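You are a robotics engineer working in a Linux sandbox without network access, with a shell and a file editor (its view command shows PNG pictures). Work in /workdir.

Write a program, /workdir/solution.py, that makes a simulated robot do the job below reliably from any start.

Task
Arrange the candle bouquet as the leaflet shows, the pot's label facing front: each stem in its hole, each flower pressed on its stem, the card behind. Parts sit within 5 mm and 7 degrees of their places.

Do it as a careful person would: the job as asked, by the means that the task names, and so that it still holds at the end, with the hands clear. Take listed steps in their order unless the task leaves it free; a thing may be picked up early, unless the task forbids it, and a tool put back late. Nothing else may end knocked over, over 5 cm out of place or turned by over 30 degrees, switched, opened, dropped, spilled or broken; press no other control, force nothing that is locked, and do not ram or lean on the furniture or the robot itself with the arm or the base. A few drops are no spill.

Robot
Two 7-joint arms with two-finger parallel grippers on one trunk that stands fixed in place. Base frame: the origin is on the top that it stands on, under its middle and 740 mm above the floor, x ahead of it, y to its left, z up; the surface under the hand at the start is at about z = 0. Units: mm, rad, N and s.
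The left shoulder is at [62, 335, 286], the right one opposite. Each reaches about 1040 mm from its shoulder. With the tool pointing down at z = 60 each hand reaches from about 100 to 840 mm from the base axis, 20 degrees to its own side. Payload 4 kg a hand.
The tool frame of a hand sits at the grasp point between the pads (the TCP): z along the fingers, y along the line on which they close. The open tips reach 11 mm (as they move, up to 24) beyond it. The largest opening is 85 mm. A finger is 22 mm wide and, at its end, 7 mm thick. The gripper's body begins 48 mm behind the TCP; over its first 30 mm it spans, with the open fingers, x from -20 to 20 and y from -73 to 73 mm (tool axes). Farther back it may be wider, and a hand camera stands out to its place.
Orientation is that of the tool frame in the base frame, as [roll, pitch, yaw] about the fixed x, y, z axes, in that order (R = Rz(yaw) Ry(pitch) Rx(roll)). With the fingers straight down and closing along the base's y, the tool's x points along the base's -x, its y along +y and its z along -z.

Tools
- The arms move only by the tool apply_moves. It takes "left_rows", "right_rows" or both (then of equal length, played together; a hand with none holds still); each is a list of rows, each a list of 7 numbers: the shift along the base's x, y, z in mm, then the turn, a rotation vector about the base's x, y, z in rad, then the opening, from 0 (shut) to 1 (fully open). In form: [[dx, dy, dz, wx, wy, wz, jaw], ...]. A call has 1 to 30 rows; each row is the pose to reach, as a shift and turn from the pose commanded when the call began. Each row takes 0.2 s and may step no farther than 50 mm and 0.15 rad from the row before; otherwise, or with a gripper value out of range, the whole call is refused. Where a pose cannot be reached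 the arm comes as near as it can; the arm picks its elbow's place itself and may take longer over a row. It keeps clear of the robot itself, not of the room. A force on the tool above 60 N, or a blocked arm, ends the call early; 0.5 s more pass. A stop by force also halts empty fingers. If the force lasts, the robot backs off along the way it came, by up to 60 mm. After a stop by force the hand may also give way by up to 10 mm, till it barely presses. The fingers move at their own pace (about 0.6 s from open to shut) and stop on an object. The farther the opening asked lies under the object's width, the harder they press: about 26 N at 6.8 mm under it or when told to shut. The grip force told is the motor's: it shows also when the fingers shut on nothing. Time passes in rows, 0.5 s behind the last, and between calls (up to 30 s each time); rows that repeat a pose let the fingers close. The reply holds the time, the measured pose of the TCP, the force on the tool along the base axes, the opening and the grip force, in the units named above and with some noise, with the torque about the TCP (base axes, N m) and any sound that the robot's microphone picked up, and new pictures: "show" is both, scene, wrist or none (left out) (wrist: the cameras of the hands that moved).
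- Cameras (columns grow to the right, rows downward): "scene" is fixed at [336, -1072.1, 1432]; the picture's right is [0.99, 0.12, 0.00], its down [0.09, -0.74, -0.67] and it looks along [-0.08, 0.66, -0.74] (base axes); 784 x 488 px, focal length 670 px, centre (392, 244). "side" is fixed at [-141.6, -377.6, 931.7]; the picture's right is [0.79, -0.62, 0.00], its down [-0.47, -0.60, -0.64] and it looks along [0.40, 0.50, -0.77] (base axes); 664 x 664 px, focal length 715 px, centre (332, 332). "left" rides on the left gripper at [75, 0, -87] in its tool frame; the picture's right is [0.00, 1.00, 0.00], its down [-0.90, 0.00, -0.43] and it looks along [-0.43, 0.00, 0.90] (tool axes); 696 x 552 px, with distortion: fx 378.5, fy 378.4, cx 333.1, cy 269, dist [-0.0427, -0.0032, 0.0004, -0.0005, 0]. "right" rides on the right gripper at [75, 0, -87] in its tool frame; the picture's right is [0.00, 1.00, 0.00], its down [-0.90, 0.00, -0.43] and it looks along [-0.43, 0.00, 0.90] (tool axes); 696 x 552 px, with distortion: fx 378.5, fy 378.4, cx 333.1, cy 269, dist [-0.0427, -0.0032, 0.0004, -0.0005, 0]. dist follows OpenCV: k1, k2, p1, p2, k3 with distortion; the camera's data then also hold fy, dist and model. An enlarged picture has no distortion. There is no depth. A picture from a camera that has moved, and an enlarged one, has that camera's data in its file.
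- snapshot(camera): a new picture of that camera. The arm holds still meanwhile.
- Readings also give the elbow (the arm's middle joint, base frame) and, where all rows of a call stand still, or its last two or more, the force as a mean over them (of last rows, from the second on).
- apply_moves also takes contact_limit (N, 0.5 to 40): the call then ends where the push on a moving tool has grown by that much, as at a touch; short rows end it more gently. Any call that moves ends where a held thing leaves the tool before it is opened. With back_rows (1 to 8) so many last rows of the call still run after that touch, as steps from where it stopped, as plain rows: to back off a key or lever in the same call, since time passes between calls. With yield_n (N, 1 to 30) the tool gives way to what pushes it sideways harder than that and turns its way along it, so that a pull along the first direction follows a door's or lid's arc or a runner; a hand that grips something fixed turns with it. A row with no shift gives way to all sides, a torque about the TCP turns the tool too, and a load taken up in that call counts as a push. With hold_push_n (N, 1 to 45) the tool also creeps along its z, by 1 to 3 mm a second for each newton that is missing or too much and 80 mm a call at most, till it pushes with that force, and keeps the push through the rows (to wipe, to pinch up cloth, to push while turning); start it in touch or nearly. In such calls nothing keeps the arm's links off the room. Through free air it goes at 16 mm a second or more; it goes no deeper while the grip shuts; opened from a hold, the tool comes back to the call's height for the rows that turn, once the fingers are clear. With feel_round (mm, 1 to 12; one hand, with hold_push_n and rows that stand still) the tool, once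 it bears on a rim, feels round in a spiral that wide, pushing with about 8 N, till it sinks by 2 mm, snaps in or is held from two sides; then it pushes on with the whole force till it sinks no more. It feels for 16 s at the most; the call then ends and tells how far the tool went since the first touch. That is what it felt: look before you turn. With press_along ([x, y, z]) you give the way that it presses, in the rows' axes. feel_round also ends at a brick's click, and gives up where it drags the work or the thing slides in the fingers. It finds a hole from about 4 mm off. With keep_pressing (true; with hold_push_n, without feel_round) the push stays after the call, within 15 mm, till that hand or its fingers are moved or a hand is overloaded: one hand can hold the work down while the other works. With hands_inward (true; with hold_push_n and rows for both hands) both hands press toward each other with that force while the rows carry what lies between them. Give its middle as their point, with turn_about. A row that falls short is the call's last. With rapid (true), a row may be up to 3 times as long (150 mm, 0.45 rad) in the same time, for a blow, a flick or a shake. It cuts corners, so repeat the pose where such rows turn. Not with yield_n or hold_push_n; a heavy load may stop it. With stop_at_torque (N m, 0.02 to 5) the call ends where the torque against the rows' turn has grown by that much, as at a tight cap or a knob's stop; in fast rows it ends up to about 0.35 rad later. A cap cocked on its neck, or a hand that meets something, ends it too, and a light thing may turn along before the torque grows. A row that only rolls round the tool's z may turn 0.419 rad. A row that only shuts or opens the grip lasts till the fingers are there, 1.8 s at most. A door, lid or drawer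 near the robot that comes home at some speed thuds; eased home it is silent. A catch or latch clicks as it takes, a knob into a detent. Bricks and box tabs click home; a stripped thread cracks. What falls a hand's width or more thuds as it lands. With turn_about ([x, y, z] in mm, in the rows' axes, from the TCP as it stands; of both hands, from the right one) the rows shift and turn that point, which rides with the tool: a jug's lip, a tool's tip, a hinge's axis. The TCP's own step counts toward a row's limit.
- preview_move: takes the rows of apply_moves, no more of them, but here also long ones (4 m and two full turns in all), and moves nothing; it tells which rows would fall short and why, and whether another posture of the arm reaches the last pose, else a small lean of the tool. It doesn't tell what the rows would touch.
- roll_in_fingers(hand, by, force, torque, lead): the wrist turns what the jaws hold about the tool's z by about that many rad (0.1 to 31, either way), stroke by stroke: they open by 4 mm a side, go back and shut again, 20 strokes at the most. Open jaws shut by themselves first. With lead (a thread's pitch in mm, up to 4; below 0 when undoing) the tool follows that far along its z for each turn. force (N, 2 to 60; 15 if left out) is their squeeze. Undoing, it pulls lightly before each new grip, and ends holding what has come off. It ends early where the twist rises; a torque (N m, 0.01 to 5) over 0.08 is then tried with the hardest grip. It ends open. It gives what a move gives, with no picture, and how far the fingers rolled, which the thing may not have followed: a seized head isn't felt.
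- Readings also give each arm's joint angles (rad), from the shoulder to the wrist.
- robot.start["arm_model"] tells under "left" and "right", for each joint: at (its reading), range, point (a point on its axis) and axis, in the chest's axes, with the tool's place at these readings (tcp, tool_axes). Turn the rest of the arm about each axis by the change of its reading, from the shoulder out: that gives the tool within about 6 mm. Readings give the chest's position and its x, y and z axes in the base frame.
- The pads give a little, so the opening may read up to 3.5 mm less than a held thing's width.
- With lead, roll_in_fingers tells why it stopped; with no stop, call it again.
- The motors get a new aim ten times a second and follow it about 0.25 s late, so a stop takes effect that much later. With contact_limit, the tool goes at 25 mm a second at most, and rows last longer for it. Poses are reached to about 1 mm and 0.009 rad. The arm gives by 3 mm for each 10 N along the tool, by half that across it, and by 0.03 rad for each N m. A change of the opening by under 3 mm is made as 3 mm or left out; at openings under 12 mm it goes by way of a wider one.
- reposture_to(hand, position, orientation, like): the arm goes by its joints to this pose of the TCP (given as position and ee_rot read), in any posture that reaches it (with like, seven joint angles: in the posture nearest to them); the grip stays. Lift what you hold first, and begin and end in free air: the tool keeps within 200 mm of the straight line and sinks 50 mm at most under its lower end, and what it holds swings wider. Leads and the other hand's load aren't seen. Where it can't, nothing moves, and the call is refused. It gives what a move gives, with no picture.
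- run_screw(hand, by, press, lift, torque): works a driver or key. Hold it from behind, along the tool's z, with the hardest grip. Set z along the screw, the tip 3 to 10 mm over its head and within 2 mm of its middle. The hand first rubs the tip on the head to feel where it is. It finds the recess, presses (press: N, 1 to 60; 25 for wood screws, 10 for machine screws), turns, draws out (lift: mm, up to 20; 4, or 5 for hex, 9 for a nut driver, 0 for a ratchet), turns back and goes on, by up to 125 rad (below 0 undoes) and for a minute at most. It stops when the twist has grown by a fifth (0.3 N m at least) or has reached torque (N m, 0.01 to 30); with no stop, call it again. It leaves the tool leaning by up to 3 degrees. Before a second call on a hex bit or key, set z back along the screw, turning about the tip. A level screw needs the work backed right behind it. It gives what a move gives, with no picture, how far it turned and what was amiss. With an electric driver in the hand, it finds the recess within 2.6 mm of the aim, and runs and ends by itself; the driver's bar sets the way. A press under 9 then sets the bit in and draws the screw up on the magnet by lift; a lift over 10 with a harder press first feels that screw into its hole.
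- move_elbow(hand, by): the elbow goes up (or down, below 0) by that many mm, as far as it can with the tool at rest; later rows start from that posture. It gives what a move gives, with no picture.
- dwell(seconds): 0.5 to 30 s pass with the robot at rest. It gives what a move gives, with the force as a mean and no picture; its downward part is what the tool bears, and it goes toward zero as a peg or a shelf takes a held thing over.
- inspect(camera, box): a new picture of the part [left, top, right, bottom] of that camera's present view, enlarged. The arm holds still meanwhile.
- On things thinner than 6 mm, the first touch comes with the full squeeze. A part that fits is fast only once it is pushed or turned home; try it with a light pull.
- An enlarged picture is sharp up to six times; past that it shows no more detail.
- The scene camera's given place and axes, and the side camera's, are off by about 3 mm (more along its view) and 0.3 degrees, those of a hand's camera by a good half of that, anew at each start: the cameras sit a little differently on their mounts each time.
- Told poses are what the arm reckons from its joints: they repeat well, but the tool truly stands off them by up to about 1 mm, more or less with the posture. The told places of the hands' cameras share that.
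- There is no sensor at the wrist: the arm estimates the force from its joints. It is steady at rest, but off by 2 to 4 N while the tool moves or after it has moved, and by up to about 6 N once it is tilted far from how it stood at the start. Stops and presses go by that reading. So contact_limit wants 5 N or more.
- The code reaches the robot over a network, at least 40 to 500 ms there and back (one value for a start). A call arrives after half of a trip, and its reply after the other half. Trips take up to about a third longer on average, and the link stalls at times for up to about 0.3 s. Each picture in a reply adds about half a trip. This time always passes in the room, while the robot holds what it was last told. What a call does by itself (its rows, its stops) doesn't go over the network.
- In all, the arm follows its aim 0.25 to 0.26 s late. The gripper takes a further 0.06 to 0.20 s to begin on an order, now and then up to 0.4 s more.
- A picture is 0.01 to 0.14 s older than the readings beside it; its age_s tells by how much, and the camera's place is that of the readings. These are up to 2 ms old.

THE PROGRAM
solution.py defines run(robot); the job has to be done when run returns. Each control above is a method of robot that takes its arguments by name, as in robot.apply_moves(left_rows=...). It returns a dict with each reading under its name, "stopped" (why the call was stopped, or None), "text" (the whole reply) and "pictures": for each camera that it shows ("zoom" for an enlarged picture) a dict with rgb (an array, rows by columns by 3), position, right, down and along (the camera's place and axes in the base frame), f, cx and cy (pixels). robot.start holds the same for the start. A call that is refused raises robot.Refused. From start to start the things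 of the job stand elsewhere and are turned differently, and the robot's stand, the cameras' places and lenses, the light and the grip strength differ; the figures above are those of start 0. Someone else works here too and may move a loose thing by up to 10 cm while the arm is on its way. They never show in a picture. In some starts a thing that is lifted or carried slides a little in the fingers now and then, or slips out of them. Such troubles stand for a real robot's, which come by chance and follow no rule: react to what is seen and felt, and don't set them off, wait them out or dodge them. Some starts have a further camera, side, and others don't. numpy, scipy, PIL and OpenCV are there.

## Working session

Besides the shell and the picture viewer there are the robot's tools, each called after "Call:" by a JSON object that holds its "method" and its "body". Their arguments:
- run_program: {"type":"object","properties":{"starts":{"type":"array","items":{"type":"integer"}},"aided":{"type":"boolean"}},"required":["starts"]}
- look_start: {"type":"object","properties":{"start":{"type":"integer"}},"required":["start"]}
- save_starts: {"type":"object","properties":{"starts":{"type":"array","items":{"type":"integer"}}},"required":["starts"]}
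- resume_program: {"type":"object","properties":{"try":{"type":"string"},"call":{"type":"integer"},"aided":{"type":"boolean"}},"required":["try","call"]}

Start 0 reads:
clock: 0.0
left_position: [490.7, 431.6, 342.8]
left_ee_rot: [-3.141, 0.0, 3.14]
left_ft_force: [0.0, 0.0, 0.0]
left_torque: [0.0, 0.0, 0.0]
left_finger_gap: 85.1
left_grip_force: 0.0
left_joint angles: [0.468, 0.45, 1.122, 1.391, -0.401, 1.546, -2.517]
left_elbow: [232.0, 252.8, 662.1]
right_position: [367.3, -82.8, 358.8]
right_ee_rot: [-3.14, 0.002, 3.141]
right_ft_force: [0.0, 0.0, 0.0]
right_torque: [0.0, 0.0, 0.0]
right_finger_gap: 85.1
right_grip_force: 0.0
right_joint angles: [0.424, 0.213, -0.321, 1.464, 0.07, 1.477, 2.395]
right_elbow: [140.9, -299.0, 697.9]
chest position: [0.0, 0.0, 285.8]
chest axes: [[1.0, 0.0, 0.0], [0.0, 1.0, 0.0], [0.0, 0.0, 1.0]]
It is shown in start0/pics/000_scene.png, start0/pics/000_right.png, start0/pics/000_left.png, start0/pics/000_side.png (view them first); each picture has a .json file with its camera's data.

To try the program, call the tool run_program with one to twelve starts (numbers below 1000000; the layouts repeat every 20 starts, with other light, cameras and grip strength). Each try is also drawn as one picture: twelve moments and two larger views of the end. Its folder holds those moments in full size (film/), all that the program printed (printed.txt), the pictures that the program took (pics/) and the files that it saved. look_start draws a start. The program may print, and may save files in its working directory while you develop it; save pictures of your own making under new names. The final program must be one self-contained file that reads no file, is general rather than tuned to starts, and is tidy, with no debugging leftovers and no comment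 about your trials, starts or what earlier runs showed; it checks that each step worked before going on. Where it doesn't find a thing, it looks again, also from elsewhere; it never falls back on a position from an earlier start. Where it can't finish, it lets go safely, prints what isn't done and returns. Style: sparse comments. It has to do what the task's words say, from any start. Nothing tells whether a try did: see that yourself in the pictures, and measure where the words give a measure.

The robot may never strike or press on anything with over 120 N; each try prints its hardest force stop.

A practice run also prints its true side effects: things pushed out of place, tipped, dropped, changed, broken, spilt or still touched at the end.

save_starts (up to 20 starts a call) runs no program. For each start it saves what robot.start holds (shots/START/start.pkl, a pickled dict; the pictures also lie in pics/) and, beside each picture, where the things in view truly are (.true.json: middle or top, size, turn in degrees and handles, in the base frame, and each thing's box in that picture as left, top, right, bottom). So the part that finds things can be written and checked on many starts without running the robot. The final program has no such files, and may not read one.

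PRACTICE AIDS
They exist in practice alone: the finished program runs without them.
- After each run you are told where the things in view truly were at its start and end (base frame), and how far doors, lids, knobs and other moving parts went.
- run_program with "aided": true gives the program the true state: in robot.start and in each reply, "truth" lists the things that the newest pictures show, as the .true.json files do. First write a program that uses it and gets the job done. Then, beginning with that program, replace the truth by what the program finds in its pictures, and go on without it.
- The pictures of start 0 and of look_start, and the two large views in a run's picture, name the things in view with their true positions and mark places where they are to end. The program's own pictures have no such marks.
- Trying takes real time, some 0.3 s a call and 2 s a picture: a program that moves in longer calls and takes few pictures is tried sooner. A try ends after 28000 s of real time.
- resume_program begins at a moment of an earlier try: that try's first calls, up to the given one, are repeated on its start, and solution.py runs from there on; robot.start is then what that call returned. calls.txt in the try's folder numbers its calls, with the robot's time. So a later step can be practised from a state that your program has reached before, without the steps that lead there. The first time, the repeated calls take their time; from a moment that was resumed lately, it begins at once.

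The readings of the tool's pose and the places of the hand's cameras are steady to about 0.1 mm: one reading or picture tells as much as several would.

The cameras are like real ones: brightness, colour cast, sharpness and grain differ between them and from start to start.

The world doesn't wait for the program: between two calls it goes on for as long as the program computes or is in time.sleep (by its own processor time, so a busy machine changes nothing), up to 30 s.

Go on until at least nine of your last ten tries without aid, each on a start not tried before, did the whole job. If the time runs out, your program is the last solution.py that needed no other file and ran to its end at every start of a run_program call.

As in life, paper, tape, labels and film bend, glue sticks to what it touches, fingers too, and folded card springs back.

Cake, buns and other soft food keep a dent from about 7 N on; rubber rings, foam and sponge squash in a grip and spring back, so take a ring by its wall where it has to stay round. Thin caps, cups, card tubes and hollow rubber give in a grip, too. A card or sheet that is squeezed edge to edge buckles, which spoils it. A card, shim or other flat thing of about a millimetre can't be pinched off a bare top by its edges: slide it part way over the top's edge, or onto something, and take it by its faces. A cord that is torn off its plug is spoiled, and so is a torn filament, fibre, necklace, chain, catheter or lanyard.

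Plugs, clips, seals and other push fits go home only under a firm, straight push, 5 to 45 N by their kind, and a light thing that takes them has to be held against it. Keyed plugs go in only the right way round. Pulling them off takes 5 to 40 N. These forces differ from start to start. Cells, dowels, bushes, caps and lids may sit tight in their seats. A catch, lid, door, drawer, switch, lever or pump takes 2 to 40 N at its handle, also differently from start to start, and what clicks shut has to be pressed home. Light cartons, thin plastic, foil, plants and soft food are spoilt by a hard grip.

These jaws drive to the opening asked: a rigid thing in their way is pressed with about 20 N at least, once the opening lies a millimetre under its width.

```bash
cd /workdir; ls -laR . | head -50; nproc; free -g; python3 -c "import numpy, scipy, cv2, PIL; print(numpy.__version__, scipy.__version__, cv2.__version__, PIL.__version__)"; for f in start0/pics/*.json; do echo $f; cat $f; echo; done
```

```text
.:
total 16
drwxr-xr-x  4 agent agent 4096 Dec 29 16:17 .
drwxr-xr-x 22 root  root  4096 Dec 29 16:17 ..
drwxr-xr-x  2 agent agent 4096 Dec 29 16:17 pics
drwxr-xr-x  3 agent agent 4096 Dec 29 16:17 start0

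./pics:
total 8
drwxr-xr-x 2 agent agent 4096 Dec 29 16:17 .
drwxr-xr-x 4 agent agent 4096 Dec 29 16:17 ..

./start0:
total 12
drwxr-xr-x 3 agent agent 4096 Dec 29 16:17 .
drwxr-xr-x 4 agent agent 4096 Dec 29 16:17 ..
drwxr-xr-x 2 agent agent 4096 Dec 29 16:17 pics

./start0/pics:
total 2208
drwxr-xr-x 2 agent agent   4096 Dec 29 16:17 .
drwxr-xr-x 3 agent agent   4096 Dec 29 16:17 ..
-rw-r--r-- 1 agent agent    274 Jan  1  1970 000_left.json
-rw-r--r-- 1 agent agent 421222 Jan  1  1970 000_left.png
-rw-r--r-- 1 agent agent    274 Jan  1  1970 000_right.json
-rw-r--r-- 1 agent agent 585666 Jan  1  1970 000_right.png
-rw-r--r-- 1 agent agent    197 Jan  1  1970 000_scene.json
-rw-r--r-- 1 agent agent 505916 Jan  1  1970 000_scene.png
-rw-r--r-- 1 agent agent    197 Jan  1  1970 000_side.json
-rw-r--r-- 1 agent agent 717834 Jan  1  1970 000_side.png
2
               total        used        free      shared  buff/cache   available
Mem:               3           0           3           0           0           3
Swap:              0           0           0
2.3.5 1.16.1 4.12.0 12.3.0
start0/pics/000_left.json
{"position": [416.1, 431.7, 429.8], "right": [0.0019, 1.0, -0.0006], "down": [0.9023, -0.0015, 0.4311], "along": [0.4311, -0.0014, -0.9023], "f": 378.5, "cx": 333.1, "cy": 269.0, "fy": 378.4, "dist": [-0.0427, -0.0032, 0.0004, -0.0005, 0], "model": "radial", "age_s": 0.034}
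start0/pics/000_right.json
{"position": [291.3, -82.1, 446.0], "right": [-0.0001, 1.0, -0.0028], "down": [0.9019, 0.0013, 0.4321], "along": [0.4321, -0.0025, -0.9019], "f": 378.5, "cx": 333.1, "cy": 269.0, "fy": 378.4, "dist": [-0.0427, -0.0032, 0.0004, -0.0005, 0], "model": "radial", "age_s": 0.038}
start0/pics/000_scene.json
{"position": [336.0, -1072.1, 1432.0], "right": [0.9928, 0.1197, 0.0], "down": [0.0892, -0.7394, -0.6673], "along": [-0.0799, 0.6625, -0.7448], "f": 670.4, "cx": 392.0, "cy": 244.0, "age_s": 0.059}
start0/pics/000_side.json
{"position": [-141.6, -377.6, 931.7], "right": [0.7866, -0.6175, 0.0], "down": [-0.4743, -0.6042, -0.6403], "along": [0.3953, 0.5036, -0.7682], "f": 714.9, "cx": 332.0, "cy": 332.0, "age_s": 0.086}
```

View /workdir/start0/pics/000_scene.png

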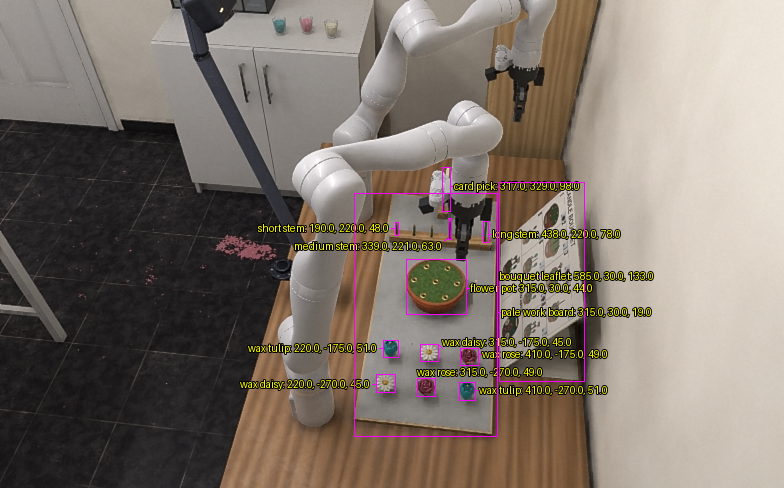

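View /workdir/start0/pics/000_side.png

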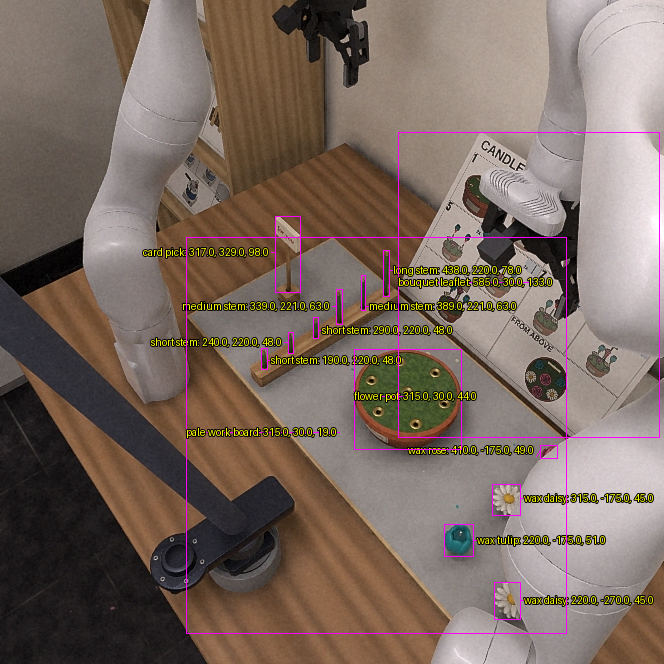

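View /workdir/start0/pics/000_left.png

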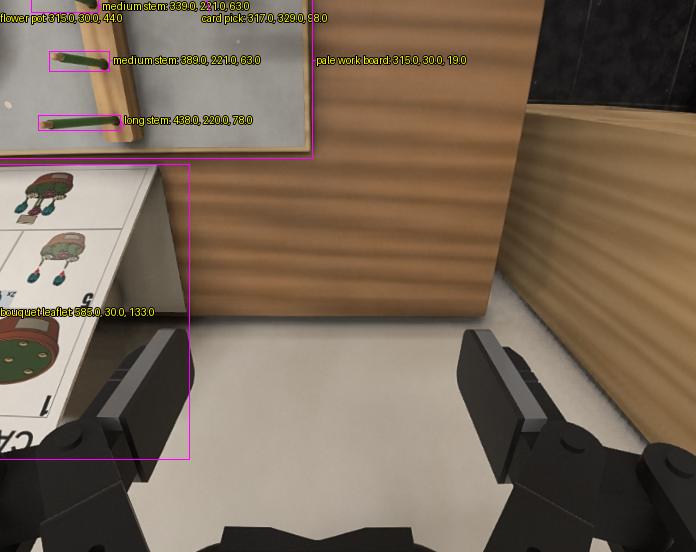

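View /workdir/start0/pics/000_right.png

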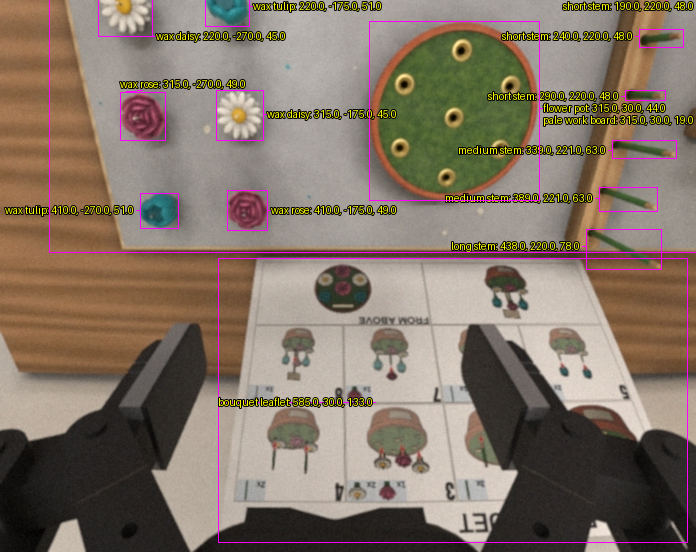

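Call:
{"method": "save_starts", "body": {"starts": [0,1,2,3,4,5,6,7,8,9,10,11,12,13,14,15,16,17,18,19]}}

```text
shots/0: start.pkl, pics/000_scene.true.json, pics/000_right.true.json, pics/000_left.true.json, pics/000_side.true.json
shots/1: start.pkl, pics/000_scene.true.json, pics/000_right.true.json, pics/000_left.true.json, pics/000_side.true.json
shots/2: start.pkl, pics/000_scene.true.json, pics/000_right.true.json, pics/000_left.true.json, pics/000_side.true.json
shots/3: start.pkl, pics/000_scene.true.json, pics/000_right.true.json, pics/000_left.true.json, pics/000_side.true.json
shots/4: start.pkl, pics/000_scene.true.json, pics/000_right.true.json, pics/000_left.true.json, pics/000_side.true.json
shots/5: start.pkl, pics/000_scene.true.json, pics/000_right.true.json, pics/000_left.true.json, pics/000_side.true.json
shots/6: start.pkl, pics/000_scene.true.json, pics/000_right.true.json, pics/000_left.true.json, pics/000_side.true.json
shots/7: start.pkl, pics/000_scene.true.json, pics/000_right.true.json, pics/000_left.true.json, pics/000_side.true.json
shots/8: start.pkl, pics/000_scene.true.json, pics/000_right.true.json, pics/000_left.true.json, pics/000_side.true.json
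shots/9: start.pkl, pics/000_scene.true.json, pics/000_right.true.json, pics/000_left.true.json, pics/000_side.true.json
shots/10: start.pkl, pics/000_scene.true.json, pics/000_right.true.json, pics/000_left.true.json, pics/000_side.true.json
shots/11: start.pkl, pics/000_scene.true.json, pics/000_right.true.json, pics/000_left.true.json, pics/000_side.true.json
shots/12: start.pkl, pics/000_scene.true.json, pics/000_right.true.json, pics/000_left.true.json, pics/000_side.true.json
shots/13: start.pkl, pics/000_scene.true.json, pics/000_right.true.json, pics/000_left.true.json, pics/000_side.true.json
shots/14: start.pkl, pics/000_scene.true.json, pics/000_right.true.json, pics/000_left.true.json, pics/000_side.true.json
shots/15: start.pkl, pics/000_scene.true.json, pics/000_right.true.json, pics/000_left.true.json, pics/000_side.true.json
shots/16: start.pkl, pics/000_scene.true.json, pics/000_right.true.json, pics/000_left.true.json, pics/000_side.true.json
shots/17: start.pkl, pics/000_scene.true.json, pics/000_right.true.json, pics/000_left.true.json, pics/000_side.true.json
shots/18: start.pkl, pics/000_scene.true.json, pics/000_right.true.json, pics/000_left.true.json, pics/000_side.true.json
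shots/19: start.pkl, pics/000_scene.true.json, pics/000_right.true.json, pics/000_left.true.json, pics/000_side.true.json
```

```bash
cd /workdir; ls -R shots/0 shots/1; cat shots/0/pics/000_scene.true.json; echo; python3 -c "
import pickle
s=pickle.load(open('shots/0/start.pkl','rb'))
for k,v in s.items():
    if k=='pictures':
        for c,p in v.items(): print(c,{a:(b if a!='rgb' else b.shape) for a,b in p.items()})
    else: print(k,':',v)
"
```

```text
shots/0:
pics
start.pkl

shots/0/pics:
000_left.json
000_left.png
000_left.true.json
000_right.json
000_right.png
000_right.true.json
000_scene.json
000_scene.png
000_scene.true.json
000_side.json
000_side.png
000_side.true.json

shots/1:
pics
start.pkl

shots/1/pics:
000_left.json
000_left.png
000_left.true.json
000_right.json
000_right.png
000_right.true.json
000_scene.json
000_scene.png
000_scene.true.json
000_side.json
000_side.png
000_side.true.json
{"time_s": 0.0, "things": [{"name": "long stem", "centre": [438.0, 220.0, 78.0], "size": [7.0, 7.0, 130.0], "yaw": -90.0, "tilt": 2, "foot_top_z": [13.0, 143.0], "box": [483, 221, 488, 242]}, {"name": "medium stem", "centre": [339.0, 221.0, 63.0], "size": [7.0, 7.0, 100.0], "yaw": -90.0, "tilt": 2, "foot_top_z": [13.0, 113.0], "box": [448, 218, 451, 239]}, {"name": "medium stem", "centre": [389.0, 221.0, 63.0], "size": [7.0, 7.0, 100.0], "yaw": -90.0, "tilt": 2, "foot_top_z": [13.0, 113.0]}, {"name": "short stem", "centre": [240.0, 220.0, 48.0], "size": [7.0, 7.0, 70.0], "yaw": -90.0, "tilt": 0, "foot_top_z": [13.0, 83.0]}, {"name": "short stem", "centre": [190.0, 220.0, 48.0], "size": [7.0, 7.0, 70.0], "yaw": -90.0, "tilt": 0, "foot_top_z": [13.0, 83.0], "box": [395, 222, 398, 235]}, {"name": "short stem", "centre": [290.0, 220.0, 48.0], "size": [7.0, 7.0, 70.0],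 "yaw": -90.0, "tilt": 0, "foot_top_z": [13.0, 83.0]}, {"name": "card pick", "centre": [317.0, 329.0, 98.0], "size": [56.0, 8.0, 169.0], "yaw": -90.0, "tilt": 2, "foot_top_z": [12.0, 183.0], "box": [442, 167, 450, 211]}, {"name": "wax rose", "centre": [315.0, -270.0, 49.0], "size": [43.0, 43.0, 49.0], "yaw": -90.0, "tilt": 0, "foot_top_z": [24.0, 73.0], "box": [417, 378, 435, 396]}, {"name": "wax tulip", "centre": [410.0, -270.0, 51.0], "size": [35.0, 35.0, 54.0], "yaw": -90.0, "tilt": 0, "foot_top_z": [24.0, 78.0], "box": [459, 382, 475, 400]}, {"name": "wax tulip", "centre": [220.0, -175.0, 51.0], "size": [35.0, 35.0, 54.0], "yaw": -90.0, "tilt": 0, "foot_top_z": [24.0, 78.0], "box": [383, 340, 398, 357]}, {"name": "wax daisy", "centre": [220.0, -270.0, 45.0], "size": [44.0, 44.0, 42.0], "yaw": -90.0, "tilt": 0, "foot_top_z": [24.0, 66.0], "box": [376, 374, 395, 392]}, {"name": "wax rose", "centre": [410.0, -175.0, 49.0], "size": [43.0, 43.0, 49.0], "yaw": -90.0, "tilt": 0, "foot_top_z": [24.0, 73.0], "box": [460, 348, 478, 365]}, {"name": "wax daisy", "centre": [315.0, -175.0, 45.0], "size": [44.0, 44.0, 42.0], "yaw": -90.0, "tilt": 0, "foot_top_z": [24.0, 66.0], "box": [420, 344, 438, 361]}, {"name": "flower pot", "centre": [315.0, 30.0, 44.0], "size": [156.0, 156.0, 62.0], "yaw": -90.0, "tilt": 0, "foot_top_z": [13.0, 75.0], "box": [406, 259, 466, 314]}, {"name": "bouquet leaflet", "centre": [585.0, 30.0, 133.0], "size": [420.0, 193.0, 265.0], "yaw": -90.0, "tilt": 0, "foot_top_z": [0.0, 265.0], "box": [499, 182, 584, 381]}, {"name": "pale work board", "centre": [315.0, 30.0, 19.0], "size": [760.0, 320.0, 38.0], "yaw": -90.0, "tilt": 0, "foot_top_z": [0.0, 38.0], "box": [354, 193, 497, 436]}]}
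stopped : None
text : clock: 0.0
left_position: [490.7, 431.6, 342.8]
left_ee_rot: [-3.141, 0.0, 3.14]
left_ft_force: [0.0, 0.0, 0.0]
left_torque: [0.0, 0.0, 0.0]
left_finger_gap: 85.1
left_grip_force: 0.0
left_joint angles: [0.468, 0.45, 1.122, 1.391, -0.401, 1.546, -2.517]
left_elbow: [232.0, 252.8, 662.1]
right_position: [367.3, -82.8, 358.8]
right_ee_rot: [-3.14, 0.002, 3.141]
right_ft_force: [0.0, 0.0, 0.0]
right_torque: [0.0, 0.0, 0.0]
right_finger_gap: 85.1
right_grip_force: 0.0
right_joint angles: [0.424, 0.213, -0.321, 1.464, 0.07, 1.477, 2.395]
right_elbow: [140.9, -299.0, 697.9]
chest position: [0.0, 0.0, 285.8]
chest axes: [[1.0, 0.0, 0.0], [0.0, 1.0, 0.0], [0.0, 0.0, 1.0]]
clock : 0.0
left_position : [490.7, 431.6, 342.8]
left_ee_rot : [-3.141, 0.0, 3.14]
left_ft_force : [0.0, 0.0, 0.0]
left_torque : [0.0, 0.0, 0.0]
left_finger_gap : 85.1
left_grip_force : 0.0
left_joint angles : [0.468, 0.45, 1.122, 1.391, -0.401, 1.546, -2.517]
left_elbow : [232.0, 252.8, 662.1]
right_position : [367.3, -82.8, 358.8]
right_ee_rot : [-3.14, 0.002, 3.141]
right_ft_force : [0.0, 0.0, 0.0]
right_torque : [0.0, 0.0, 0.0]
right_finger_gap : 85.1
right_grip_force : 0.0
right_joint angles : [0.424, 0.213, -0.321, 1.464, 0.07, 1.477, 2.395]
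right_elbow : [140.9, -299.0, 697.9]
chest position : [0.0, 0.0, 285.8]
chest axes : [[1.0, 0.0, 0.0], [0.0, 1.0, 0.0], [0.0, 0.0, 1.0]]
scene {'position': array([  336. , -1072.1,  1432. ]), 'right': array([0.9928, 0.1197, 0.    ]), 'down': array([ 0.0892, -0.7394, -0.6673]), 'along': array([-0.0799,  0.6625, -0.7448]), 'f': 670.4, 'cx': 392.0, 'cy': 244.0, 'age_s': 0.059, 'rgb': (488, 784, 3)}
right {'position': array([291.3, -82.1, 446. ]), 'right': array([-1.0e-04,  1.0e+00, -2.8e-03]), 'down': array([0.9019, 0.0013, 0.4321]), 'along': array([ 0.4321, -0.0025, -0.9019]), 'f': 378.5, 'cx': 333.1, 'cy': 269.0, 'fy': 378.4, 'dist': array([-0.0427, -0.0032,  0.0004, -0.0005,  0.    ]), 'model': 'radial', 'age_s': 0.038, 'rgb': (552, 696, 3)}
left {'position': array([416.1, 431.7, 429.8]), 'right': array([ 1.9e-03,  1.0e+00, -6.0e-04]), 'down': array([ 0.9023, -0.0015,  0.4311]), 'along': array([ 0.4311, -0.0014, -0.9023]), 'f': 378.5, 'cx': 333.1, 'cy': 269.0, 'fy': 378.4, 'dist': array([-0.0427, -0.0032,  0.0004, -0.0005,  0.    ]), 'model': 'radial', 'age_s': 0.034, 'rgb': (552, 696, 3)}
side {'position': array([-141.6, -377.6,  931.7]), 'right': array([ 0.7866, -0.6175,  0.    ]), 'down': array([-0.4743, -0.6042, -0.6403]), 'along': array([ 0.3953,  0.5036, -0.7682]), 'f': 714.9, 'cx': 332.0, 'cy': 332.0, 'age_s': 0.086, 'rgb': (664, 664, 3)}
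arm_model : {'left': {'at': [0.4674, 0.44942, 1.12225, 1.39015, -0.40195, 1.54706, -2.51642], 'range': [[-3.05433, 3.05433], [-2.19911, 2.19911], [-3.05433, 3.05433], [0.03491, 2.53073], [-3.05433, 3.05433], [-2.04204, 2.04204], [-3.05433, 3.05433]], 'point': [[60.0, 330.0, -128.3], [62.4, 334.8, 0.0], [146.9, 299.3, 189.5], [231.9, 253.3, 376.5], [404.5, 370.0, 369.1], [490.6, 431.7, 366.6], [490.7, 431.6, 199.1]], 'axis': [[0.0, 0.0, -1.0], [0.4506, 0.8927, 0.0], [0.3879, -0.1958, 0.9007], [-0.5291, 0.7529, 0.3915], [0.8121, 0.583, -0.0236], [-0.5832, 0.8123, 0.0004], [-0.0002, 0.0004, -1.0]], 'slides': [False, False, False, False, False, False, False], 'tcp': [490.7, 431.6, 57.1], 'tool_axes': [[-1.0, 0.0025, 0.0002], [0.0025, 1.0, 0.0004], [-0.0002, 0.0004, -1.0]]}, 'right': {'at': [0.42464, 0.21223, -0.32149, 1.46346, 0.06894, 1.47725, 2.39546], 'range': [[-3.05433, 3.05433], [-2.19911, 2.19911], [-3.05433, 3.05433], [0.03491, 2.53073], [-3.05433, 3.05433], [-2.04204, 2.04204], [-3.05433, 3.05433]], 'point': [[60.0, -330.0, -128.3], [62.2, -334.9, 0.0], [105.2, -322.4, 205.7], [141.3, -299.5, 411.8], [289.5, -154.0, 392.6], [366.9, -82.3, 382.6], [366.9, -82.5, 215.2]], 'axis': [[0.0, 0.0, 1.0], [-0.4119, 0.9112, 0.0], [-0.192, -0.0868, -0.9776], [-0.6723, 0.7373, 0.0666], [-0.7314, -0.6754, 0.094], [-0.6785, 0.7346, -0.0021], [-0.001, 0.0019, 1.0]], 'slides': [False, False, False, False, False, False, False], 'tcp': [367.1, -82.8, 73.1], 'tool_axes': [[-1.0, 0.0004, -0.001], [0.0004, 1.0, -0.0019], [0.001, -0.0019, -1.0]]}}
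```

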